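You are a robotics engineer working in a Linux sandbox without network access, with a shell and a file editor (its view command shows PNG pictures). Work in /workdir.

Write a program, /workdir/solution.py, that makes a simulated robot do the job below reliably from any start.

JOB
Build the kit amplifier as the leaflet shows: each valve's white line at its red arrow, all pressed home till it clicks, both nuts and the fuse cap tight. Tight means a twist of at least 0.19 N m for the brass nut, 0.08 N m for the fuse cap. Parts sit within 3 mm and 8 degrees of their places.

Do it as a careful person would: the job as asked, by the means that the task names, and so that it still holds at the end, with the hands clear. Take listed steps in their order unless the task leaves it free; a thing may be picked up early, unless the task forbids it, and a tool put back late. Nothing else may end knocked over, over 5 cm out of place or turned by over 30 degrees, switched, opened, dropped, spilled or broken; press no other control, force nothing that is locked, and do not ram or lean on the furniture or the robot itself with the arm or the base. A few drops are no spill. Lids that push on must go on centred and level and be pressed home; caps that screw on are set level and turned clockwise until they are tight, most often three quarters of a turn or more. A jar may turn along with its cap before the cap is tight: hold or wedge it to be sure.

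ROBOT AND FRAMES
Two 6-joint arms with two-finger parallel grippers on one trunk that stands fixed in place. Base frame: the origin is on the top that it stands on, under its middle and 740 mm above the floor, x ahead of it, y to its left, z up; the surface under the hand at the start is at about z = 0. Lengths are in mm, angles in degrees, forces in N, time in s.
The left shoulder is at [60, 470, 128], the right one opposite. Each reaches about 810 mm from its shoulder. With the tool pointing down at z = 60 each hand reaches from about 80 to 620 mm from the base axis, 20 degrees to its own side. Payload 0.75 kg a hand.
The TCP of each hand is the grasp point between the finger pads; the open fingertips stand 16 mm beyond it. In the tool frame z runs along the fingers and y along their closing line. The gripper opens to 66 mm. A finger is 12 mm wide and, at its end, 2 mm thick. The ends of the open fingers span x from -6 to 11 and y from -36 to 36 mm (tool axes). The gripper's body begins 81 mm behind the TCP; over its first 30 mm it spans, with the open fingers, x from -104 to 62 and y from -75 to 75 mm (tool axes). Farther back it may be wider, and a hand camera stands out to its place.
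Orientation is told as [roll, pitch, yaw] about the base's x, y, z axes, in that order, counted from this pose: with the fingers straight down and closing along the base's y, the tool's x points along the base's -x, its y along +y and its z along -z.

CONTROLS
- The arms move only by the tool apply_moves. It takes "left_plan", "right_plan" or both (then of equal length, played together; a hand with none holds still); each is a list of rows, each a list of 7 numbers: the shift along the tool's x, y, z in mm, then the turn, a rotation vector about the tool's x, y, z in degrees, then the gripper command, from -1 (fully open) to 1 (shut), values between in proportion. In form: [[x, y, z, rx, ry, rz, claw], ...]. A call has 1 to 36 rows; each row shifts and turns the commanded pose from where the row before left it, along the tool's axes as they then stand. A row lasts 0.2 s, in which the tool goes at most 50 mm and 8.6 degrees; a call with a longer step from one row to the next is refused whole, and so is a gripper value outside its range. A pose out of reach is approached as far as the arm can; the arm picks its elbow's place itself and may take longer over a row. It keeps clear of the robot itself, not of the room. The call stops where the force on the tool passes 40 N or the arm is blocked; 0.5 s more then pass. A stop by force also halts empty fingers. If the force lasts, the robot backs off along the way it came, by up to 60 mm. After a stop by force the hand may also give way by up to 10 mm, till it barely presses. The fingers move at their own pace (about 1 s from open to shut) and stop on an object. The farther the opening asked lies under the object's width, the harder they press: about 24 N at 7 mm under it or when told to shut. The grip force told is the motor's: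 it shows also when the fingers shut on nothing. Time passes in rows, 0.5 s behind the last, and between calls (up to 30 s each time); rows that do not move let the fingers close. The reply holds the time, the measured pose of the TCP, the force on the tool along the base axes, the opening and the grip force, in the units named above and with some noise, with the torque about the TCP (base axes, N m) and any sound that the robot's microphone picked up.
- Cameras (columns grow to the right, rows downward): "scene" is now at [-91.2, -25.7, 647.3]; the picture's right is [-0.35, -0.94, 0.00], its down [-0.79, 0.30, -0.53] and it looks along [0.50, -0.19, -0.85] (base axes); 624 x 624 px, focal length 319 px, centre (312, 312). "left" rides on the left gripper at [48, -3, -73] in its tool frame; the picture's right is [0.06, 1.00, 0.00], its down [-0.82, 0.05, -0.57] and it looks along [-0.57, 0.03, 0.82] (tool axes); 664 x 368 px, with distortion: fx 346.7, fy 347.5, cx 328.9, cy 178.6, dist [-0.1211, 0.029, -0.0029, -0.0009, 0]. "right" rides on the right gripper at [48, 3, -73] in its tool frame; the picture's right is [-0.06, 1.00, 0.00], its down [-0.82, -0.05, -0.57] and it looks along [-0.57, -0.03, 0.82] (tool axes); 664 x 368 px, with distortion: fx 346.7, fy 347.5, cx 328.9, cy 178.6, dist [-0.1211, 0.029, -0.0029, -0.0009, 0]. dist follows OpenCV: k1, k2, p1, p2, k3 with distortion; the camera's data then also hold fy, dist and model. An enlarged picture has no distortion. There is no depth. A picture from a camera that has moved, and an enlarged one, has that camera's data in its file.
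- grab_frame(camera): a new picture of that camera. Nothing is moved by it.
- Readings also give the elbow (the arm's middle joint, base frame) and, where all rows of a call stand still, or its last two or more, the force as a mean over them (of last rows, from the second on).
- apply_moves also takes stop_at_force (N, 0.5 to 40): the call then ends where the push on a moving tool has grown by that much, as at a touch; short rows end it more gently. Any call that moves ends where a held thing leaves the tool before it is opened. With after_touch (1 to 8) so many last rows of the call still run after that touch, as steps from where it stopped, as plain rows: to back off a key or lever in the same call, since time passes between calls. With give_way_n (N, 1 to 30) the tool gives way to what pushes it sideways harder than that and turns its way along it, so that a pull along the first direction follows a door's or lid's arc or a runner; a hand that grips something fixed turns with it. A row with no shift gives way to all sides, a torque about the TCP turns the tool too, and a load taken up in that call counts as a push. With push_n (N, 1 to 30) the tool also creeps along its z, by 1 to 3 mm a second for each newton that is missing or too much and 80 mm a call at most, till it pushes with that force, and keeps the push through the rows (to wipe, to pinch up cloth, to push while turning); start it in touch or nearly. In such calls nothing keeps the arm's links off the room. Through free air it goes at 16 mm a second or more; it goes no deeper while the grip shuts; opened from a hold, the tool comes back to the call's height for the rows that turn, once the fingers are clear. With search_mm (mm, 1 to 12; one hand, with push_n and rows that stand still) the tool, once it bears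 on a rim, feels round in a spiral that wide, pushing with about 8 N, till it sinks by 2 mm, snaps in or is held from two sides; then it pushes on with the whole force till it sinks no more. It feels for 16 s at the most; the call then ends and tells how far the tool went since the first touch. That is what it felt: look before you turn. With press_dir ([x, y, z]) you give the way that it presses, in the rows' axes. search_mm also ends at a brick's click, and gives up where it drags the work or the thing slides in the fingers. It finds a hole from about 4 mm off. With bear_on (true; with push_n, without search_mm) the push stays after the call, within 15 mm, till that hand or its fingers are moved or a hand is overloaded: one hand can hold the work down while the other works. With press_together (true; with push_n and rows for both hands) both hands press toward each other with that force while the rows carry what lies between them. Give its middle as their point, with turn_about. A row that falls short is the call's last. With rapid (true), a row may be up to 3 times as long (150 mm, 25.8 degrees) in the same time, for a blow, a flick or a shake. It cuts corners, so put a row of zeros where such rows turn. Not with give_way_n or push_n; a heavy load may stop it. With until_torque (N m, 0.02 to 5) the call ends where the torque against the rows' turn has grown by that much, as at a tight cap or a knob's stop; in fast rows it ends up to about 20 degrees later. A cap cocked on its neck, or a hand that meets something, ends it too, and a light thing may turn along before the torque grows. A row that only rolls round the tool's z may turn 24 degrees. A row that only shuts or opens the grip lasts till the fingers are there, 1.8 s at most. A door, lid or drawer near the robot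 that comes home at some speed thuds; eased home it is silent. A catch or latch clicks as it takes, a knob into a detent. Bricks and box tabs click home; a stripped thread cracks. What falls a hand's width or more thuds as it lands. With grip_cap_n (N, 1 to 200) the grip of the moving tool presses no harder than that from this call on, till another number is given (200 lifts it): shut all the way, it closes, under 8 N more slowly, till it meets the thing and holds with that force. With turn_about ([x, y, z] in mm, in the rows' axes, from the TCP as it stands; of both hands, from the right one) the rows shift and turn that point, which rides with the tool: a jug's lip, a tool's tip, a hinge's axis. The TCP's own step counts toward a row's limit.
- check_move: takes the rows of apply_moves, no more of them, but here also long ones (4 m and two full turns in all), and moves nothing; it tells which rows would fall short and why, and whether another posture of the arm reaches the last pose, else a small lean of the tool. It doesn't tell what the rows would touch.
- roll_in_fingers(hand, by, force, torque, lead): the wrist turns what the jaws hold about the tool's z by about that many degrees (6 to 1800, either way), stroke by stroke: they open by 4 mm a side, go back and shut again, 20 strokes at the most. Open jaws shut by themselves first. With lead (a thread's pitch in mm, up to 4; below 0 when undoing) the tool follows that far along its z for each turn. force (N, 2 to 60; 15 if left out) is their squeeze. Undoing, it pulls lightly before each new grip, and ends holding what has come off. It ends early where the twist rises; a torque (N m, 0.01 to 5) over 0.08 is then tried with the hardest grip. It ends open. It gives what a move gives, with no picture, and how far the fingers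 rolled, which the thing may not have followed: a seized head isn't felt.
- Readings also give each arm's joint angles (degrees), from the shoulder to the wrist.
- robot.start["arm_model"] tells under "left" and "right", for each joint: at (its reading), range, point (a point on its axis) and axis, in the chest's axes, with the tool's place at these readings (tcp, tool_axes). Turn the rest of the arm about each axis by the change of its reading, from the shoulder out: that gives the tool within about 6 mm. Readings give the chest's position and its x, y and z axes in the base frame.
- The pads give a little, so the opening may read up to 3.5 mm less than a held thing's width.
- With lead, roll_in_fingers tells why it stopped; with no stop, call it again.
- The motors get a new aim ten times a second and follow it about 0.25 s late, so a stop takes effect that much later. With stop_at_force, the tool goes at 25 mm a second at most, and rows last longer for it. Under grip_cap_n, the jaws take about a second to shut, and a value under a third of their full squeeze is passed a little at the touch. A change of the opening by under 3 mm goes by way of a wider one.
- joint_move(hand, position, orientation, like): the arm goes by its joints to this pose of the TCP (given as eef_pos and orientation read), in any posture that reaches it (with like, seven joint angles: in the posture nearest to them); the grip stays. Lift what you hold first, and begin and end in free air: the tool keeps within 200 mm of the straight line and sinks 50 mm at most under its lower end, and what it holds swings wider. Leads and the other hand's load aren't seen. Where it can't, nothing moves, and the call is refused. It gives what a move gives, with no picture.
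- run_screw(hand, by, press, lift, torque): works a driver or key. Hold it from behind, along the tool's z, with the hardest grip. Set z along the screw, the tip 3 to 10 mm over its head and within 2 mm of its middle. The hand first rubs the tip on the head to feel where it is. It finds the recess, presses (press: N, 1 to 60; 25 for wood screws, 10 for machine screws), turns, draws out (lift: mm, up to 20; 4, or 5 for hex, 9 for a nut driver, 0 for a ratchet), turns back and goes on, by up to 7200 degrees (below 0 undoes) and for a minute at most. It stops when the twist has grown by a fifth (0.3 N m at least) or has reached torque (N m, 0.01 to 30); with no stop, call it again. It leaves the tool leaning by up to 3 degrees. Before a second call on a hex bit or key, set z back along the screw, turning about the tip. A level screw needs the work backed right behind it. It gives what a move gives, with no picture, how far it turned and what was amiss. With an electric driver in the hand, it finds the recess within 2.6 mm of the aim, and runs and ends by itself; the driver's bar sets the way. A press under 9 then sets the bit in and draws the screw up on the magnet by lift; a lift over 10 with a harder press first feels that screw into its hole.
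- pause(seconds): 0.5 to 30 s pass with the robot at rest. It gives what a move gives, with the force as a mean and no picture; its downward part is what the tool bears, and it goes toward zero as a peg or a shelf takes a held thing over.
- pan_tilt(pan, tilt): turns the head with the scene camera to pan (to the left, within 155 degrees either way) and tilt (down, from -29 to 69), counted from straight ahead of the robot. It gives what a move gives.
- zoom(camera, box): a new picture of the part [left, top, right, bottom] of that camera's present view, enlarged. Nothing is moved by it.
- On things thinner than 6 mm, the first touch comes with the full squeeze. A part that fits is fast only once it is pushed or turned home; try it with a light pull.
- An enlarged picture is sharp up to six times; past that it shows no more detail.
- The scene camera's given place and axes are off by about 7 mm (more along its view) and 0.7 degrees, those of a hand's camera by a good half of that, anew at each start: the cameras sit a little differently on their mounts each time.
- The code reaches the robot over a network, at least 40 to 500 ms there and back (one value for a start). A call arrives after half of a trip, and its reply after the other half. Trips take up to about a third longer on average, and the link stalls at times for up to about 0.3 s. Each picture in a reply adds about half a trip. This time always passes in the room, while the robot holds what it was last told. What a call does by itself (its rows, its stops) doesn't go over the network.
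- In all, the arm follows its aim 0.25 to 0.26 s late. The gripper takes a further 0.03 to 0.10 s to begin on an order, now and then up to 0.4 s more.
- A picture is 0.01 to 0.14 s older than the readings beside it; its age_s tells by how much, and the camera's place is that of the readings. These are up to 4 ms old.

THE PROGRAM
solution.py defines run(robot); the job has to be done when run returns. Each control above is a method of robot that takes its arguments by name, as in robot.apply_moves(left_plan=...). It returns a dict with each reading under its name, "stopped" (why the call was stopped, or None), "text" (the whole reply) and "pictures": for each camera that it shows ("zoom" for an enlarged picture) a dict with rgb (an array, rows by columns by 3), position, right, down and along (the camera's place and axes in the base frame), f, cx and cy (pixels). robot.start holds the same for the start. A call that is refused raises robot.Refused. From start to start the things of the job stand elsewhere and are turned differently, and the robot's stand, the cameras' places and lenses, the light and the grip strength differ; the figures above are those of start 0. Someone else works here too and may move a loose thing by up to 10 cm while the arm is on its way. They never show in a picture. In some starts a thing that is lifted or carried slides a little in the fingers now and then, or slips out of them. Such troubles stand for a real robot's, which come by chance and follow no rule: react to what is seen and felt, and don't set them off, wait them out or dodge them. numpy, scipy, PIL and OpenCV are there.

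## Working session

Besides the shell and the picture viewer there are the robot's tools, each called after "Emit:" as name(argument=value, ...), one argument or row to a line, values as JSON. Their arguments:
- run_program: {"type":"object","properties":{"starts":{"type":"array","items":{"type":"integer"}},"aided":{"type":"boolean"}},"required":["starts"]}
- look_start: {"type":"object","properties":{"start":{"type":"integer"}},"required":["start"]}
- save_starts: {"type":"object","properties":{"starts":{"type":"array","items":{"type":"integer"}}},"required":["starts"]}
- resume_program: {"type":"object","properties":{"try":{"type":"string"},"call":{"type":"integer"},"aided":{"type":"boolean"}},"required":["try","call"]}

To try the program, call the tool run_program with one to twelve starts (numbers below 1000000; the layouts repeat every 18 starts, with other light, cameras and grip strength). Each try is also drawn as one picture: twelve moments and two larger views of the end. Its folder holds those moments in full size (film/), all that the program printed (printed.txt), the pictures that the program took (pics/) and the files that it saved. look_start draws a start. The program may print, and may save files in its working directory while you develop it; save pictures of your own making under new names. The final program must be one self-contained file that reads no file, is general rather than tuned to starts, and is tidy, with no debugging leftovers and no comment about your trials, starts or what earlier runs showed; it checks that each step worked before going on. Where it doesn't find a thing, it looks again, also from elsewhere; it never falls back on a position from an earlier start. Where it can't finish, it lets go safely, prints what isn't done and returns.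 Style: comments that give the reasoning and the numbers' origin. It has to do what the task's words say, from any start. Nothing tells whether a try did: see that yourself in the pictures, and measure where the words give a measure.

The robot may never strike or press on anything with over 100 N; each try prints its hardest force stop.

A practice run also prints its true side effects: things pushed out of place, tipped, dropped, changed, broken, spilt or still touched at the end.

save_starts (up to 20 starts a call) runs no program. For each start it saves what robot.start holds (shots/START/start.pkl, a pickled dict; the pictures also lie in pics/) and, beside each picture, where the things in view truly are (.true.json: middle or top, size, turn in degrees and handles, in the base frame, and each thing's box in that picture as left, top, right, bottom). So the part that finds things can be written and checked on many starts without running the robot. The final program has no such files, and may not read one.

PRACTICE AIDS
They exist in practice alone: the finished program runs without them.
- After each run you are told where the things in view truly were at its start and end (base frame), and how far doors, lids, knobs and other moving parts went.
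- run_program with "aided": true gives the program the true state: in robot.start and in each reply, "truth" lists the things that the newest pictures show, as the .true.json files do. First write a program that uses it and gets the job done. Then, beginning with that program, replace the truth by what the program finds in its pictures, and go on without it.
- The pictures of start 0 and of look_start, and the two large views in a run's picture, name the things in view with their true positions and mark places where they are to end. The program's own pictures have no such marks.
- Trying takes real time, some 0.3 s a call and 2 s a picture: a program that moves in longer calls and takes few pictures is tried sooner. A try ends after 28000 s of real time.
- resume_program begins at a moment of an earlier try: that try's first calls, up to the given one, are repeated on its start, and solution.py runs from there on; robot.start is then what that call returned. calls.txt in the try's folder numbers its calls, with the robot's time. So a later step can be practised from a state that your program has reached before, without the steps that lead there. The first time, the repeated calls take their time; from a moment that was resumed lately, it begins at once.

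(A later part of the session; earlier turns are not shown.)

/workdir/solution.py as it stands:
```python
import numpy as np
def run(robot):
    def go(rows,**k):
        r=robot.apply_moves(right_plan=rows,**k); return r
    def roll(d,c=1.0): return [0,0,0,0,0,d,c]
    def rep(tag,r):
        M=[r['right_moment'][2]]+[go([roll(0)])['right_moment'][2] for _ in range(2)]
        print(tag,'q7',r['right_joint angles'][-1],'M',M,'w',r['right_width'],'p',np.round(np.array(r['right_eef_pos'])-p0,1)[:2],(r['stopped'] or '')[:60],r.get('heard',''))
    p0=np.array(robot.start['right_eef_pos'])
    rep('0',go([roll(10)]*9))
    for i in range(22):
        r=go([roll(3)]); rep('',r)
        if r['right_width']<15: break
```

```bash
cd /workdir && wc -l src/* dev/*.py && cat build.py
```

```text
   136 src/10_geometry.py
   232 src/20_edges.py
    87 src/30_chassis.py
   137 src/35_parts.py
    58 src/37_furniture.py
   298 src/38_finding.py
   349 src/40_arm.py
    76 src/50_room.py
   298 src/60_bench.py
   238 src/70_plan.py
   262 src/75_handling.py
   123 src/80_job.py
    94 dev/ba0.py
    24 dev/ba1.py
    28 dev/ba2.py
    21 dev/cam0.py
    53 dev/data.py
    15 dev/e1.py
   138 dev/e2.py
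    22 dev/e3.py
    23 dev/e4.py
    57 dev/e_base.py
    97 dev/hooks.py
    27 dev/jm.py
    30 dev/jm2.py
    25 dev/kin0.py
    29 dev/kin1.py
  2294 dev/lib.py
     1 dev/only.py
    24 dev/pv.py
    32 dev/reg1.py
    27 dev/reg2.py
     9 dev/t1.py
     1 dev/v.py
    32 dev/x0.py
  5397 total
import sys,glob
src=''.join(open(f).read() for f in sorted(glob.glob('/workdir/src/*.py')))
extra=''.join('\n\n'+open(f).read() for f in sys.argv[1:])
open('/workdir/solution.py','w').write(src+extra)
open('/workdir/dev/lib.py','w').write(src)
compile(src+extra,'solution.py','exec')
```

```bash
cd /workdir && cat src/10_geometry.py src/40_arm.py
```

```text
"""Builds the kit amplifier in the order of its leaflet."""
import copy

import cv2
import numpy as np
from scipy.spatial.transform import Rotation

cv2.setNumThreads(1)

# Lengths are in mm and angles in degrees. A pose is a 4 x 4 matrix; a twist is a shift and a
# rotation vector, six numbers in all.

EX, EY, EZ = np.eye(3)


class Trouble(Exception):
    """A step did not work; the caller tries again or gives the part up."""


def frame(axes=None, at=(0, 0, 0)):
    pose = np.eye(4)
    pose[:3, 3] = at
    if axes is not None:
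        pose[:3, :3] = axes
    return pose


def shift(x=0, y=0, z=0):
    return frame(at=(x, y, z))


def turn(axis, degrees):
    """A turn about the x, y or z axis (0, 1, 2)."""
    i, j = (axis + 1) % 3, (axis + 2) % 3
    pose = np.eye(4)
    pose[i, i] = pose[j, j] = np.cos(np.radians(degrees))
    pose[j, i] = np.sin(np.radians(degrees))
    pose[i, j] = -pose[j, i]
    return pose


def twist(x):
    return frame(cv2.Rodrigues(np.radians(np.asarray(x[3:], float)))[0], x[:3])


def untwist(pose):
    return np.r_[pose[:3, 3], Rotation.from_matrix(pose[:3, :3]).as_rotvec(degrees=True)]


def inverse(pose):
    return frame(pose[:3, :3].T, -pose[:3, 3] @ pose[:3, :3])


def put(pose, points):
    return np.asarray(points, float) @ pose[:3, :3].T + pose[:3, 3]


def between(a, b, share):
    return a @ twist(share * untwist(inverse(a) @ b))


def length(v):
    return np.sqrt(np.einsum("...i,...i", v, v))


def unit(v):
    return v / (length(v)[..., None] + 1e-12)


def heading(v):
    return np.degrees(np.arctan2(v[1], v[0]))


def wrap(degrees):
    return (degrees + 180) % 360 - 180


def angle(a, b):
    return np.degrees(np.arctan2(length(np.cross(a, b)), a @ b))


def lean(pose):
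    """How far the z axis of a pose is off the vertical."""
    return angle(pose[:3, 2], EZ)


def derivative(function, x, step=0.01):
    at = function(x)
    return at, np.array([(function(x + d) - at) / step for d in step * np.eye(len(x))]).T


def lifted(pose, height):
    return shift(z=height) @ pose


class Solid:
    """A box (half its length and width) or a drum (its radius) on the xy plane of a pose."""

    def __init__(self, pose, height, radius=0.0, half=(0, 0)):
        self.centred = pose @ shift(z=height / 2)
        self.back = inverse(self.centred)
        self.half, self.radius = np.array([*half, height / 2]), radius
        extent = abs(pose[:3, :3]) @ self.half + radius * length(pose[:3, :2])
        middle = put(pose, height / 2 * EZ)
        self.low, self.high = middle - extent, middle + extent

    def corners(self):
        rim = arc(0, 0, 0, 1, 24)[:, :3] * self.radius + np.sign(arc(0, 0, 0, 1, 24)[:, :3]) * self.half
        return put(self.centred, np.vstack([rim - self.half * EZ, rim + self.half * EZ]))

    def gap(self, points):
        """How far points lie outside; below zero within."""
        out = abs(put(self.back, points)) - self.half
        side = length(np.maximum(out[:, :2], 0)) + np.minimum(out[:, :2].max(1), 0) - self.radius
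        out = np.stack([side, out[:, 2]], 1)
        return length(np.maximum(out, 0)) + np.minimum(out.max(1), 0)

    def hides(self, points, eye):
        start = put(self.back, points)
        way = put(self.back, eye) - start + 1e-9
        size = self.half + (self.radius, self.radius, 0)
        ends = (-size - start) / way, (size - start) / way
        enters = np.maximum(np.minimum(*ends).max(1), 0)
        leaves = np.minimum(np.maximum(*ends).min(1), 1)
        if not self.radius:
            return enters < leaves
        nearest = -(start * way)[:, :2].sum(1) / (way[:, :2] ** 2).sum(1)
        nearest = start + np.clip(nearest, enters, leaves)[:, None] * way
        return (enters < leaves) & (length(nearest[:, :2]) < self.radius)


def unhidden(rows, eye, solids):
    """The rows whose first three numbers are a point that no solid hides."""
    for solid in solids:
        rows = rows[~solid.hides(rows[:, :3], eye)]
    return rows


# ---------------------------------------------------------------------------------------------
# The arms. Links and ranges are those of robot.start["arm_model"]; both arms are counted with
# the right arm's signs, and the joint that has no range is left out.
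# ---------------------------------------------------------------------------------------------

UPPER_ARM, UPPER_ARM_BEND = np.hypot(60, 300), np.degrees(np.arctan2(60, 300))
FOREARM, WRIST_TO_TCP, OPENING = 300.0, 199.7, 66.0
TOOL_DOWN = turn(1, 180)
# Kept a few degrees inside the true ranges, and clear of the straight elbow and wrist.
JOINT_LOW = np.array([-165, -95, 24, -150, 12, -170])
JOINT_HIGH = np.array([165, 66, 168, 150, 123, 170])


def links(shoulder, q):
    """Frames at the six joints (the axes are z, y, y, z, y, z) and at the TCP."""
    waist = shift(*shoulder) @ turn(2, q[0])
    upper = waist @ turn(1, q[1])
    elbow = upper @ shift(60, 0, 300) @ turn(1, q[2])
    forearm = elbow @ turn(2, q[3])
    wrist = forearm @ shift(z=FOREARM) @ turn(1, q[4])
    hand = wrist @ turn(2, q[5])
    return waist, upper, elbow, forearm, wrist, hand, hand @ shift(z=WRIST_TO_TCP)


def joints(shoulder, tools):
    """Joint angles for tool poses, elbow up; NaN where one is too far off."""
    wrist = tools[..., :3, 3] - WRIST_TO_TCP * tools[..., :3, 2] - shoulder
    cosine = (length(wrist) ** 2 - UPPER_ARM ** 2 - FOREARM ** 2) / (2 * UPPER_ARM * FOREARM)
    bend = np.arccos(np.where(abs(cosine) < 1, cosine, np.nan))
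    waist = np.arctan2(wrist[..., 1], wrist[..., 0])
    upper = (np.arctan2(length(wrist[..., :2]), wrist[..., 2])
             - np.arctan2(FOREARM * np.sin(bend), UPPER_ARM + FOREARM * np.cos(bend)))
    # The rows of the tool's axes, turned back by the waist and by the forearm's pitch.
    x, y, z = np.moveaxis(tools[..., :3, :3], -2, 0)
    c, s = np.cos(waist)[..., None], np.sin(waist)[..., None]
    x, y = c * x + s * y, c * y - s * x
    c, s = np.cos(upper + bend)[..., None], np.sin(upper + bend)[..., None]
    x, z = c * x - s * z, s * x + c * z
    q = [waist, upper, bend, np.arctan2(y[..., 2], x[..., 2]),
         np.arctan2(np.hypot(x[..., 2], y[..., 2]), z[..., 2]), np.arctan2(z[..., 1], -z[..., 0])]
    return np.degrees(np.stack(q, -1)) + (0, -UPPER_ARM_BEND, UPPER_ARM_BEND, 0, 0, 0)


def slack(q):
    """How far each joint hangs from its command, and how far its friction lets it trail.

    Both follow the levers of the links' weights; the factors are fitted to steps in free air.
    """
    a = np.radians([q[1] + UPPER_ARM_BEND, q[1] + q[2], q[3], q[4]])
    (upper, fore, roll, pitch), c = np.sin(a), np.cos(a)
    hand = fore * c[3] + c[1] * pitch * c[2]
    sag = (0, 1.1 * upper + 0.6 * fore + 0.1 * hand, 0.55 * fore + 0.1 * hand,
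           -0.55 * fore * pitch * roll, 0.35 * (c[1] * pitch + fore * c[3] * c[2]), 0)
    band = 0.25, max(0.48 * (upper + fore + 0.67 * hand) - 0.05, 0.15), 0.45, 0.15, 0.1, 0.22
    return np.array(sag), np.array(band)


class Calibration:
    """A Kalman filter for all that the readings get wrong.

    For each arm: six joint offsets, its camera's seat (a twist) and the give of its three
    pitch joints under their own weight. Then the scene camera's seat and the chassis's pose.
    Every picture of the chassis ties them together.
    """

    ARM = {"left": slice(0, 15), "right": slice(15, 30)}
    SEAT = {"left": slice(6, 12), "right": slice(21, 27), "scene": slice(30, 36)}
    CHASSIS = slice(36, 42)

    def __init__(self):
        arm = [1.5, 1.5, 1.5, 2.5, 2.5, 2.5] + [3] * 3 + [0.4] * 3 + [0.4] * 3
        self.x = np.zeros(42)
        self.covariance = np.diag(np.array(arm * 2 + [6, 6, 9] + [0.6] * 3 + [1] * 6) ** 2)
        self.anchor = np.eye(4)
        self.arms = {}

    def free_chassis(self, rough):
        """Forgets where the chassis was; it still stands flat on the table."""
        self.anchor = rough
        self.x[self.CHASSIS] = 0
        self.covariance[self.CHASSIS] = self.covariance[:, self.CHASSIS] = 0
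        self.covariance[self.CHASSIS, self.CHASSIS] = np.diag(
            np.array([20, 20, 0.5, 0.03, 0.03, 4]) ** 2)

    def chassis(self, x=None):
        return self.anchor @ twist((self.x if x is None else x)[self.CHASSIS])

    def offsets(self, name, q, x=None):
        """True minus read joint angles. The give follows the lever of the links beyond."""
        own = (self.x if x is None else x)[self.ARM[name]]
        upper, fore, hand = np.sin(np.radians(np.cumsum(q[[1, 2, 4]]) + (UPPER_ARM_BEND, 0, 0)))
        return own[:6] + (0, own[12] * (upper + 0.6 * fore + 0.2 * hand),
                          own[13] * (fore + 0.3 * hand), 0, own[14] * hand, 0)

    def camera(self, view, x=None):
        x = self.x if x is None else x
        seat = twist(x[self.SEAT[view.camera]])
        if view.camera == "scene":
            return view.stated @ seat
        arm = self.arms[view.camera]
        q = view.joints + self.offsets(arm.name, view.joints, x)
        return links(arm.shoulder, q)[-1] @ arm.mount @ seat

    def apparent(self, view):
        """How the chassis's apparent pose in a view depends on the state, and its covariance."""
        back = inverse(self.chassis()) @ self.camera(view)
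        _, slopes = derivative(
            lambda x: untwist(back @ inverse(self.camera(view, x)) @ self.chassis(x)), self.x)
        # What no constant explains, about the camera: 0.25 mm and 0.05 degrees a picture.
        _, loose = derivative(lambda x: untwist(back @ twist(x) @ inverse(back)), np.zeros(6))
        noise = loose @ np.diag(np.array([0.25] * 3 + [0.05] * 3) ** 2) @ loose.T
        return slopes, noise, slopes @ self.covariance @ slopes.T + noise

    def learn(self, view, fit, slopes, noise):
        """Takes in a fit that was made with the expectation from apparent() as its prior."""
        expected = slopes @ self.covariance @ slopes.T + noise
        gain = self.covariance @ slopes.T @ np.linalg.inv(expected)
        seen, before = inverse(view.pose) @ fit.pose, self.x
        for _ in range(3):
            miss = untwist(inverse(self.chassis()) @ self.camera(view) @ seen)
            self.x = before + gain @ (miss + slopes @ (self.x - before))
        self.covariance = self.covariance - gain @ (expected - fit.covariance) @ gain.T
        if view.camera != "scene":
            # Load and posture change the offsets a little, so the filter never quite freezes.
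            first = self.ARM[view.camera].start
            self.covariance[range(first, first + 6), range(first, first + 6)] += 0.02 ** 2
        view.pose = self.chassis() @ inverse(seen)


def hand_pieces(width):
    """The gripper's convex pieces, the fingers first: rectangles (x, x, y, y, z) in the tool frame."""
    fingers = [[(-6, 7, s * width / 2, s * (width / 2 + 2.5), 16.5),
                (-27, 31, s * (width / 2 + 2), s * (width / 2 + 21), -45),
                (-23, 23, s * (width / 2 + 3), s * (width / 2 + 24), -75)] for s in (-1, 1)]
    body = [(-26, 26, -76, 76, -75, -102), (26, 60, -13, 13, -68, -110),
            (-112, 30, -28, 28, -97, -140), (-36, 36, -36, 36, -140, -235)]
    return [np.array(piece, float) for piece in
            fingers + [[box[:5], box[:4] + box[5:]] for box in body]]


def corners(piece):
    return piece[:, [[0, 2, 4], [0, 3, 4], [1, 3, 4], [1, 2, 4]]].reshape(-1, 3)


def surface(pieces, step):
    """Points all over some pieces of the gripper, no farther apart than the step."""
    points = []
    for piece in pieces:
        for a, b in zip(piece, piece[1:]):
            for share in np.linspace(0, 1, int(abs(b[4] - a[4]) / step) + 2):
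                x0, x1, y0, y1, z = a + share * (b - a)
                x, y = np.meshgrid(np.linspace(x0, x1, int(abs(x1 - x0) / step) + 2),
                                   np.linspace(y0, y1, int(abs(y1 - y0) / step) + 2))
                outer = (x == x0) | (x == x1) | (y == y0) | (y == y1) | (share == 0)
                points.append(np.stack([x, y, 0 * x + z], -1)[outer])
    return np.vstack(points)


def finger_points(width):
    return surface(hand_pieces(width)[:2], 8)


BODY_POINTS = surface(hand_pieces(0)[2:], 20)


class Arm:
    """One arm, moved by true poses of its TCP."""

    def __init__(self, robot, name, calibration):
        self.robot, self.name, self.calibration = robot, name, calibration
        calibration.arms[name] = self
        model = robot.start["arm_model"][name]
        self.shoulder = np.add(robot.start["chest position"], model["point"][1])
        self.signs = np.array([model["axis"][0][2], 1, 1] * 2)[[0, 1, 2, 3, 4, 3]]
        self.read(robot.start)
        self.mount = inverse(self.stated) @ stated_pose(robot.start["pictures"][name])
        self.command = self.stated
        self.synced = False
        self.extra, self.doubt = np.zeros((6, 2)), np.tile(np.diag([0.3, 0.1]) ** 2, (6, 1, 1))
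        self.claw = -1.0
        # The part in the fingers, and its pose in the tool frame.
        self.load = self.hold = None
        self.sounds = []

    def read(self, reply):
        self.reply = reply
        axes = Rotation.from_euler("xyz", reply[self.name + "_orientation"], degrees=True)
        self.stated = frame(axes.as_matrix(), reply[self.name + "_eef_pos"]) @ TOOL_DOWN
        self.q = self.joints_at(self.stated)
        self.width = reply[self.name + "_width"]
        return reply

    def joints_at(self, stated):
        """The joint readings are rounded to 0.1 degree, the pose is finer: use that if it can."""
        told = np.delete(self.reply[self.name + "_joint angles"], 2) * self.signs
        q = joints(self.shoulder, stated)
        return told + wrap(q - told) if q[2] > 20 else told

    def pose_at(self, q):
        return links(self.shoulder, q + self.calibration.offsets(self.name, q))[-1]

    @property
    def pose(self):
        return self.pose_at(self.q)

    def solve(self, pose):
        """Joint readings that give a true pose; None out of reach."""
        q = joints(self.shoulder, pose)
        q = q - self.calibration.offsets(self.name, q - self.calibration.offsets(self.name, q))
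        return q if (q > JOINT_LOW).all() and (q < JOINT_HIGH).all() else None

    def elbow_y(self, q):
        waist, upper = np.radians(q[..., 0]), np.radians(q[..., 1] + UPPER_ARM_BEND)
        return self.shoulder[1] + UPPER_ARM * np.sin(upper) * np.sin(waist)

    def reach(self, pose):
        q = self.solve(pose)
        if q is None:
            raise Trouble("out of reach")
        return q

    def play(self, commands, **options):
        """Plays commanded joint angles, a row for each, split up where a row would be too long."""
        rows = []
        for q in commands:
            goal = links(self.shoulder, q)[-1]
            whole = untwist(inverse(self.command) @ goal)
            only_rolls = abs(whole[:5]).max() < 0.02
            count = int(max(length(whole[:3]) / 48, length(whole[3:]) / (23.9 if only_rolls else 8.4))) + 1
            for left in range(count, 0, -1):
                step = untwist(inverse(self.command) @ goal) / left
                step[:5] *= not only_rolls
                self.command = self.command @ twist(step)
                rows.append([*map(float, step), float(self.claw)])
        for first in range(0, len(rows), 36):
            reply = self.send(rows[first:first + 36], **options)
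            if reply["stopped"]:
                break
        return reply

    def send(self, rows, **options):
        reply = self.read(self.robot.apply_moves(**{self.name + "_plan": rows}, **options))
        self.sounds += [reply["heard"]] if "heard" in reply else []
        if reply["stopped"] or "out of reach" in reply["text"] or "push_n" in options:
            # After a stop or a guided move the robot's command is only roughly known.
            self.command, self.synced = self.stated, False
        return reply

    def sync(self):
        """joint_move takes an absolute pose, which makes the command known again. For free air."""
        if self.synced:
            return
        goal = links(self.shoulder, self.resting(self.q))[-1]
        turns = Rotation.from_matrix((goal @ TOOL_DOWN)[:3, :3]).as_euler("xyz", degrees=True)
        try:
            self.read(self.robot.joint_move(
                hand=self.name, position=goal[:3, 3].tolist(), orientation=turns.tolist(),
                like=self.reply[self.name + "_joint angles"]))
            self.command, self.synced = goal, True
        except self.robot.Refused:
            pass

    def resting(self, q):
        """The command under which the joints stay at q."""
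        return q - slack(q)[0] - self.extra[:, 0]

    def follow(self, path, touching=False, **options):
        """Runs along joint angles, each command just far enough ahead to make its joint slide.

        The lead is taken back at the end, or the joints would creep on.
        """
        steps = np.diff([self.q, *path], axis=0)
        ways = np.tanh(steps / 0.06)
        commands = [self.resting(q) + (slack(q)[1] - self.extra[:, 1]) * way
                    for q, way in zip(path, ways)]
        reply = self.play(commands + [commands[-1], self.resting(path[-1])], **options)
        if reply["stopped"] and not touching:
            raise Trouble(reply["stopped"])
        if self.synced and not touching:
            self.learn(self.q - path[-1], ways[-1], abs(steps).sum())
        return reply

    def learn(self, miss, way, travelled):
        """A Kalman filter for each joint: how much more it hangs and how much less it trails than
        slack() says. A joint lands within about 0.12 degree; its sag drifts as the arm travels."""
        self.doubt[:, 0, 0] += min(0.001 * travelled, 0.05)
        self.doubt[:, 1, 1] += 0.0005
        slopes = np.stack([np.ones(6), way], 1) * (abs(way) > 0.8)[:, None]
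        both = (self.doubt @ slopes[..., None])[..., 0]
        gain = both / ((both * slopes).sum(1) + 0.12 ** 2)[:, None]
        self.extra = np.clip(self.extra + gain * miss[:, None], (-3, -0.4), (3, 0.2))
        self.doubt -= gain[:, :, None] * both[:, None]

    def settle(self, goal, within=0.8, point=(0, 0, 0)):
        """Nudges the joints till a point of the tool frame is so near to where the goal puts it.

        Errors in height count half. The wrist joints jump by 0.3 degree when they break free, so
        they are left alone once the tool points right to 0.8 degree.
        """
        for nudges in range(5):
            miss = put(goal, point) - put(self.pose, point)
            askew = length(untwist(inverse(goal) @ self.pose)[3:]) > 0.8
            if nudges == 4 or not askew and length(miss * (1, 1, 0.5)) < within + 0.15 * nudges:
                return length(miss * (1, 1, 0.5))
            if askew:
                self.follow([self.reach(goal)])
            else:
                _, slopes = derivative(
                    lambda q: put(self.pose_at(np.r_[q, self.q[3:]]), point), self.q[:3])
                self.follow([self.q + np.r_[np.linalg.solve(slopes, miss), 0, 0, 0]])

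    def sweep(self, *stops):
        """Joint angles from here through the stops, one set for each row, slower at the end."""
        path, q = [], self.q
        for stop in stops:
            marks = [self.pose_at(q + (stop - q) * k / 4) for k in range(5)]
            steps = np.array([untwist(inverse(a) @ b) for a, b in zip(marks, marks[1:])])
            count = int(4 * max(length(steps[:, :3]).max() / 40, length(steps[:, 3:]).max() / 7.5)) + 1
            path += [q + (stop - q) * (k + 1) / count for k in range(count)]
            q = stop
        before = path[-2] if len(path) > 1 else self.q
        return np.array(path[:-1] + [before + 0.7 * (q - before), q])

    def line(self, goal, step, touching=False):
        """Goes straight to a pose, by at most so many mm a row."""
        if not touching:
            self.sync()
        start = self.pose
        whole = untwist(inverse(start) @ goal)
        count = int(max(length(whole[:3]) / step, length(whole[3:]) / 6)) + 1
        return self.follow(np.array([self.reach(between(start, goal, (k + 1) / count))
                                     for k in range(count)]), touching)

    def still(self, count):
        return [[0.0] * 6 + [self.claw]] * count

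    def press(self, force, rows=6, **options):
        """Pushes straight down, however the tool leans."""
        return self.send(self.still(rows), push_n=force, press_dir=(-self.pose[2, :3]).tolist(), **options)

    def set_opening(self, width):
        """The fingers follow during the next rows."""
        self.claw = float(np.clip(1 - 2 * width / OPENING, -1, 1))

    def jaws(self, width, **options):
        self.set_opening(width)
        return self.send(self.still(1), **options)
```

```bash
cd /workdir && cat src/70_plan.py src/80_job.py
```

```text
# ---------------------------------------------------------------------------------------------
# Choosing hands, grasps and ways. Costs are rough measures of risk: 1 is worth avoiding.
# ---------------------------------------------------------------------------------------------

# Where the pads meet a part: the height on its axis, and how far beyond the TCP that lies. The
# second grip is nearer the fingertips, for where they would come too near the table.
GRIPS = {TRANSFORMER: [(28, 6), (26, 11)], NUT: [(9, 11), (10, 12.5)],
         CAPACITOR: [(41, 5), (38, 11)], RECTIFIER: [(63, 5), (63, 11)],
         SMALL_VALVE: [(38, 6), (36, 11)], SHIELD: [(38, 6), (36, 11)],
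         POWER_VALVE: [(57, 5), (57, 11)], FUSE: [(28, 12), (27, 14.5)],
         FUSE_CAP: [(22, 10), (24, 12)], JEWEL: [(7.5, 12), (8, 13.5)], KNOB: [(11, 10), (12, 12)]}
KEYED = (*BASES, KNOB)
# Setting a part down on the way and taking it up again; laying it out in the open before that.
DETOUR, LAYING_OUT = 3.0, 17.0


def girth(kind, grasp):
    """The part's width between the pads."""
    slope = grasp[..., :2, 2]
    depth = -(grasp[..., :2, 3] * slope).sum(-1) / ((slope ** 2).sum(-1) + 1e-9)
    height = grasp[..., 2, 3] + grasp[..., 2, 2] * np.where(length(slope) > 0.15, depth, 8)
    return 2 * np.interp(height[..., None] + (-4, 0, 4), *kind.profile.T[::-1]).max(-1)


def standoff(kind, grasp):
    """How far back along the tool the fingertips are well clear of a part (35 mm at least)."""
    depths = (grasp[..., :3, 2] @ kind.points.T).min(-1) - (grasp[..., :3, 2] * grasp[..., :3, 3]).sum(-1)
    return np.maximum(26.5 - depths, 35)


def backed(tools, distances):
    tools = np.array(tools)
    tools[..., :3, 3] -= np.asarray(distances)[..., None] * tools[..., :3, 2]
    return tools


def cheapest(costs):
    return np.unravel_index(costs.argmin(), costs.shape)


class Place:
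    """Where a part belongs: its pose on the chassis, and the heights above that pose at which
    its foot meets a rim on the way down."""

    def __init__(self, kind, at, foot, rims):
        self.kind, self.seat, self.rims = kind, shift(*at, foot), [rim - foot for rim in rims]


class Planner:
    """Weighs the ways to bring parts of one kind to their places.

    A table holds a cost for each grasp: a row for each grip and tilt, a column for each azimuth
    about the part's axis. A grasp is the tool's pose in the part's frame.
    """

    def __init__(self, bench, kind):
        self.bench, self.kind, self.tables, self.free_spots = bench, kind, {}, None
        rows = [(*grip, tilt, 0.4 * k) for k, grip in enumerate(GRIPS[kind])
                for tilt in (0, 12, -12, 25, -25, 45, -45, 60, -60)]
        self.usual = len(rows)
        # A fallen part may leave room only for the very fingertips, and only at one of its ends.
        rows += [(share * kind.height, 13.5, tilt, 1 + 4 * abs(share - 0.55))
                 for share in (0.25, 0.42, 0.6, 0.85) for tilt in (45, -45, 60, -60, 75, -75, 90, -90)]
        self.all_grasps = SPINS @ np.array([shift(z=height) @ turn(1, tilt) @ TOOL_DOWN @ shift(z=-depth)
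                                            for height, depth, tilt, _ in rows])[:, None]
        self.grasps, self.awkward = self.all_grasps[:self.usual], np.array(rows)[:, 3:]

    def table(self, arm, pose, grasps, rise, but=None, fine=False):
        """The cost of each grasp of a part at a pose, and the opening to come and go with.

        The part must be able to rise by so much. Fine work wants a steady, upright hand.
        """
        key = arm.name, pose.tobytes(), grasps.tobytes()
        if key not in self.tables:
            tools, strain = pose @ grasps, self.bench.strain
            leaning = np.degrees(np.arccos(np.clip(-tools[..., 2, 2], -1, 1)))
            costs = (strain(arm, tools) * (1 if fine else 0.5) + (leaning / (15 if fine else 40)) ** 2
                     + 0.3 * strain(arm, lifted(tools, rise))
                     + 0.1 * strain(arm, backed(tools, standoff(self.kind, grasps))))
            costs[leaning > 75] = np.inf
            openings, girths = np.zeros(costs.shape), girth(self.kind, grasps).round()
            for width in np.unique(girths[np.isfinite(costs)]):
                these = np.isfinite(costs) & (girths == width)
                extra, openings[these] = self.room(tools[these], width, but, not fine)
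                costs[these] += extra
            self.tables[key] = costs, openings
        return self.tables[key]

    def room(self, tools, width, but, on_table):
        """What the things round a hand cost, and how wide its fingers can open."""
        solids = self.bench.obstacles(but)
        gaps = clearances(solids, tools, BODY_POINTS)
        costs, openings = np.full(len(tools), np.inf), np.zeros(len(tools))
        for margin, needed, cost in ((9, 4, 0), (5, 3, 1), (3, 1.5, 3), (2, -1, 10)):
            left = np.flatnonzero(np.isinf(costs) & (gaps > 3))
            if len(left):
                opening = min(width + 2 * margin, OPENING)
                # Below the fingertips 1 mm is enough: hence the lift.
                fits = left[clearances(solids, lifted(tools[left], needed - 1),
                                       finger_points(opening)) > needed]
                costs[fits], openings[fits] = cost, opening
        if on_table:
            tips = np.array([(x, side * (width / 2 + out), 13, 1)
                             for x in (-5, 5) for side in (-1, 1) for out in (6, 13)])
            tips = (tips @ tools.transpose(0, 2, 1))[..., :3]
            costs += 8 * (self.bench.cluttered(tips) * (tips[..., 2] < 18)).mean(1)
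        return costs + (np.maximum(15 - gaps, 0) / 8) ** 2, openings

    def at_place(self, arm, place, grasps, but):
        """The table for mounting a part."""
        pose = self.bench.chassis @ place.seat
        costs, openings = self.table(arm, pose, grasps, place.rims[0] + 10, but, fine=True)
        # The hand's camera looks along the tool's -x, and should have the chassis before it.
        inward = unit(self.bench.chassis[:2, 3] - pose[:2, 3])
        return costs + 0.3 * (1 + (pose @ grasps)[..., :2, 0] @ inward), openings

    def stroke(self, arm, part):
        """For screwing a part down: (cost, first grasp, degrees free to turn clockwise, opening)."""
        costs, openings = self.table(arm, part.pose, self.grasps, 10, part, fine=True)
        free = (costs < costs.min(1)[:, None] + 3.5) & (self.bench.strain(arm, part.pose @ self.grasps) < 8)
        steps = np.cumprod([np.roll(free, k, 1) for k in range(29)], 0).sum(0) - 1
        costs = costs.min(1)[:, None] + self.awkward[:self.usual] + 25 / np.maximum(steps, 0.1)
        row, column = cheapest(costs)
        passed = (column - np.arange(max(steps[row, column], 0) + 1)) % len(AZIMUTHS)
        return costs[row, column], self.grasps[row, column], 10 * steps[row, column], openings[row, passed].min()

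    def spots(self, radius):
        """Bare places of a radius on the table, and what each costs."""
        bench = self.bench
        spots = table_spots(bench.mosaic, (0, 560, -560, 480), 30)
        gaps = np.min([solid.gap(spots + 5 * EZ) for solid in bench.obstacles()], 0) - radius
        keep = (gaps > 14) & bench.in_sight(bench.mosaic, spots + 25 * EZ)
        spots, gaps = spots[keep], gaps[keep]
        around = spots[:, None] + np.vstack([arc(0, 0, 3, r, 12)[:, :3]
                                             for r in (5, radius, radius + 12)])
        return spots, 20 * bench.cluttered(around).mean(1) + (np.maximum(40 - gaps, 0) / 20) ** 2

    def likely_spots(self, radius, target, *uses):
        """The few spots most worth weighing in full, judged by reach alone; a use is an arm and
        its grasps."""
        if self.free_spots is None or self.free_spots[0] != radius:
            self.free_spots = radius, *self.spots(radius)
        _, spots, own = self.free_spots
        places = np.array([shift(*spot) for spot in spots]).reshape(-1, 1, 1, 4, 4)
        costs, chosen = own + length(spots - target) / 500, []
        for arm, grasps in uses:
            tools = places @ grasps[:, ::3]
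            costs = costs + (0.6 * self.bench.strain(arm, lifted(tools, 20))
                             + 3 * (1 + tools[..., 2, 2])).min((1, 2))
        for k in np.argsort(costs)[:np.isfinite(costs).sum()]:
            if len(chosen) < 3 and all(length(spots[k] - spots[j]) > 50 for j in chosen):
                chosen.append(k)
        return [(shift(*spots[k]), own[k]) for k in chosen]

    def laid_out(self, arm):
        """Yields (cost, pose) for laying the held part flat where a better grasp is free."""
        kind, grasp = self.kind, inverse(arm.hold)
        flat = turn(1, 90) @ shift(*-kind.middle) @ min(SPINS, key=lambda spin: (spin @ grasp)[0, 3])
        flat = SPINS[::3] @ lifted(flat, kind.radius)
        for spot, cost in self.likely_spots(kind.height / 2 + 8, arm.pose[:3, 3], (arm, self.grasps[:5])):
            for pose in spot @ flat:
                down = self.table(arm, pose, grasp[None, None], 15, arm.load)[0].min()
                # Only a grasp that leans well toward the part's top can stand it up.
                yield cost + down + self.table(arm, pose, self.grasps[14:], 25, arm.load)[0].min(), pose

    def ways(self, part, place, arm, direct):
        """Yields (cost, grasp, opening to take it with, pose to set it down in or None) for an arm.

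        If the arm already holds the part, its grasp is given. A part that is round, or whose
        line is yet unknown, can be mounted at any azimuth; else only at the one it was taken at.
        """
        def mounting(costs):
            if self.kind not in KEYED:
                return np.broadcast_to(costs.min(1)[:, None], costs.shape)
            if part.marked:
                return costs
            luck = np.minimum(costs, costs.min() + DETOUR + 1).mean(1)
            return np.broadcast_to(luck[:, None], costs.shape)

        if arm.load is part:
            grasps = (SPINS @ inverse(arm.hold))[None]
            taking, openings = np.where(AZIMUTHS == 0, 0, np.inf)[None], np.zeros((1, 36))
        else:
            grasps = self.grasps if part.upright else self.all_grasps
            taking, openings = self.table(arm, part.pose, grasps, 25, part)
            taking = taking + self.awkward[:len(grasps)]
        if np.isinf(taking).all():
            return
        usable = taking.min(1) < taking.min() + 12
        grasps, taking, openings = grasps[usable], taking[usable], openings[usable]
        if direct:
            costs = taking + mounting(self.at_place(arm, place, grasps, arm.load)[0])
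            best = cheapest(costs)
            yield costs[best], grasps[best], openings[best], None
            if costs[best] < taking.min() + DETOUR + 1:
                return
        target = put(self.bench.chassis, place.seat[:3, 3])
        for taker in self.bench.arms:
            later = self.at_place(taker, place, self.grasps, arm.load)[0] + self.awkward[:self.usual]
            if np.isinf(later).all():
                continue
            # By the time it is taken up again its line is known.
            if not (self.kind in KEYED and part.marked):
                later = np.broadcast_to(later.min(1)[:, None], later.shape)
            for spot, cost in self.likely_spots(self.kind.radius, target, (arm, grasps), (taker, self.grasps[:5])):
                down = self.table(arm, spot, grasps, 15, arm.load)[0]
                up = self.table(taker, spot, self.grasps, 25, arm.load)[0]
                for k, spin in enumerate(SPINS):
                    first = taking + np.roll(down, -k, 1)
                    second = min((np.roll(up, -k, 1) + later).min(), 40)
                    best = cheapest(first)
                    yield DETOUR + cost + first[best] + second, grasps[best], openings[best], spot @ spin

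    def best(self, part, place, arms, direct=True):
        """The cheapest way: (cost, arm, grasp, opening, pose to set the part down in or None)."""
        ways = [(way[0], arm, *way[1:]) for arm in arms for way in self.ways(part, place, arm, direct)]
        least = min([way[0] for way in ways], default=np.inf)
        for arm in arms if least > LAYING_OUT and not part.upright else ():
            if arm.load is part:
                ways += [(LAYING_OUT + cost, arm, None, None, pose) for cost, pose in self.laid_out(arm)]
            elif not part.laid_out:
                costs, openings = self.table(arm, part.pose, self.all_grasps, 25, part)
                best = cheapest(costs + self.awkward)
                ways.append((LAYING_OUT + costs[best], arm, self.all_grasps[best], openings[best], None))
        return min(ways, key=lambda way: way[0], default=(np.inf,))

    def choose(self, parts, places):
        """The part and place to do next, with an eye to the pair that is left, and the way."""
        ways = {(part, place): self.best(part, place, self.bench.arms) for part in parts for place in places}

        def in_all(pair):
            rest = [way[0] for other, way in ways.items() if not set(other) & set(pair)]
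            return ways[pair][0] + 0.9 * min(min(rest, default=0), 30)

        pair = min(ways, key=in_all)
        return *pair, ways[pair]


# ---------------------------------------------------------------------------------------------
# The job
# ---------------------------------------------------------------------------------------------

def steps():
    """The leaflet's steps in their order: a kind of part and its places."""
    listed = [(TRANSFORMER, STUDS, 50, [108]), (NUT, STUDS, 99.6, [108]),
              (CAPACITOR, CAPACITOR_SOCKETS, 50.5, [58.7]), (RECTIFIER, [RECTIFIER_SOCKET], 50.5, [60.7]),
              (SMALL_VALVE, SMALL_SOCKETS, 50.5, [57.7]), (SHIELD, SMALL_SOCKETS, 50, [108, 57.7]),
              (POWER_VALVE, POWER_SOCKETS, 50.5, [60.7]), (FUSE, [FUSE_HOLDER], 54, [68]),
              (FUSE_CAP, [FUSE_HOLDER], 62, [86, 68]), (JEWEL, [LAMP], 51.5, [61]), (KNOB, SHAFTS, 53, [63.5])]
    return [Step(kind, [Place(kind, at, foot, rims) for at in places]) for kind, places, foot, rims in listed]


class Step:
    """The places still to be filled with a kind of part, and the parts still to be screwed down."""

    def __init__(self, kind, places):
        self.kind, self.places, self.slack = kind, places, []

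    @property
    def done(self):
        return not self.places and not self.slack


class Job:
    def __init__(self, robot):
        self.bench, self.steps = Bench(robot), steps()

    def build(self):
        self.bench.calibrate()
        self.bench.survey()
        for step in self.steps:
            troubles = 0
            while not step.done:
                try:
                    self.advance(step)
                except Trouble as trouble:
                    print(f"{step.kind.name}: {trouble}")
                    troubles += 1
                    if troubles > 6:
                        raise
                    self.recover(step)

    def advance(self, step):
        """Screws down a part that is on its thread, or else mounts the next."""
        bench, kind = self.bench, step.kind
        if step.slack:
            bench.parts()
            planner = Planner(bench, kind)
            (cost, *stroke), arm = min(((planner.stroke(arm, step.slack[0]), arm) for arm in bench.arms),
                                       key=lambda option: option[0][0])
            if cost > 100:
                raise Trouble("no room to turn it")
            Handler(bench, arm).tighten(step.slack[0], *stroke)
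            step.slack.pop(0)
            return
        if not any(part.kind is kind for part in bench.loose):
            bench.search(kind)
        parts = [part for part in bench.loose if part.kind is kind]
        part, place, way = Planner(bench, kind).choose(parts, step.places)
        try:
            self.deliver(part, place, way)
        finally:
            if part in bench.mounted:
                step.places.remove(place)
                step.slack += [part] * (kind in THREADS)

    def deliver(self, part, place, way):
        """Takes a part to its place, by way of the table where it needs another hand or grasp."""
        bench, kind = self.bench, part.kind
        for _ in range(6):
            if np.isinf(way[0]):
                raise Trouble("no hand can get at it")
            _, arm, grasp, opening, _ = way
            handler = Handler(bench, arm)
            if handler.pick(part, grasp, opening):
                if kind in BASES and angle(arm.hold[:3, 2], -EZ) < 50:
                    handler.find_line()
                way = Planner(bench, kind).best(part, place, [arm], part.marked or kind not in KEYED)
                if np.isinf(way[0]):
                    raise Trouble("there is nowhere to take it")
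                if way[4] is None:
                    return handler.mount(place)
                handler.set_down(way[4])
            way = Planner(bench, kind).best(part, place, bench.arms)
        raise Trouble("no grasp suits its place")

    def recover(self, step):
        """Empties the hands and maps the table anew."""
        for arm in self.bench.arms:
            self.empty(arm, step)
        self.bench.survey()

    def empty(self, arm, step):
        """Puts down what a hand still holds, and draws the open hand back."""
        bench, handler, part = self.bench, Handler(self.bench, arm), arm.load
        if part and handler.holds():
            arm.line(lifted(arm.pose, 20), 6, touching=True)
            way = Planner(bench, part.kind).best(part, step.places[0], [arm], direct=False)
            if np.isfinite(way[0]):
                return handler.set_down(way[4])
        if part:
            bench.loose.remove(part)
            arm.load = None
        if arm.claw == 1:
            arm.jaws(arm.width + 14)
            arm.line(backed(arm.pose, 35), 9)


def run(robot):
    job = Job(robot)
    try:
        job.build()
    except Trouble as trouble:
        print(f"Stopping: {trouble}")
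    for arm in job.bench.arms:
        job.bench.park(arm)
    for step in job.steps:
        if not step.done:
            print(f"Not done: {step.kind.name}")
```

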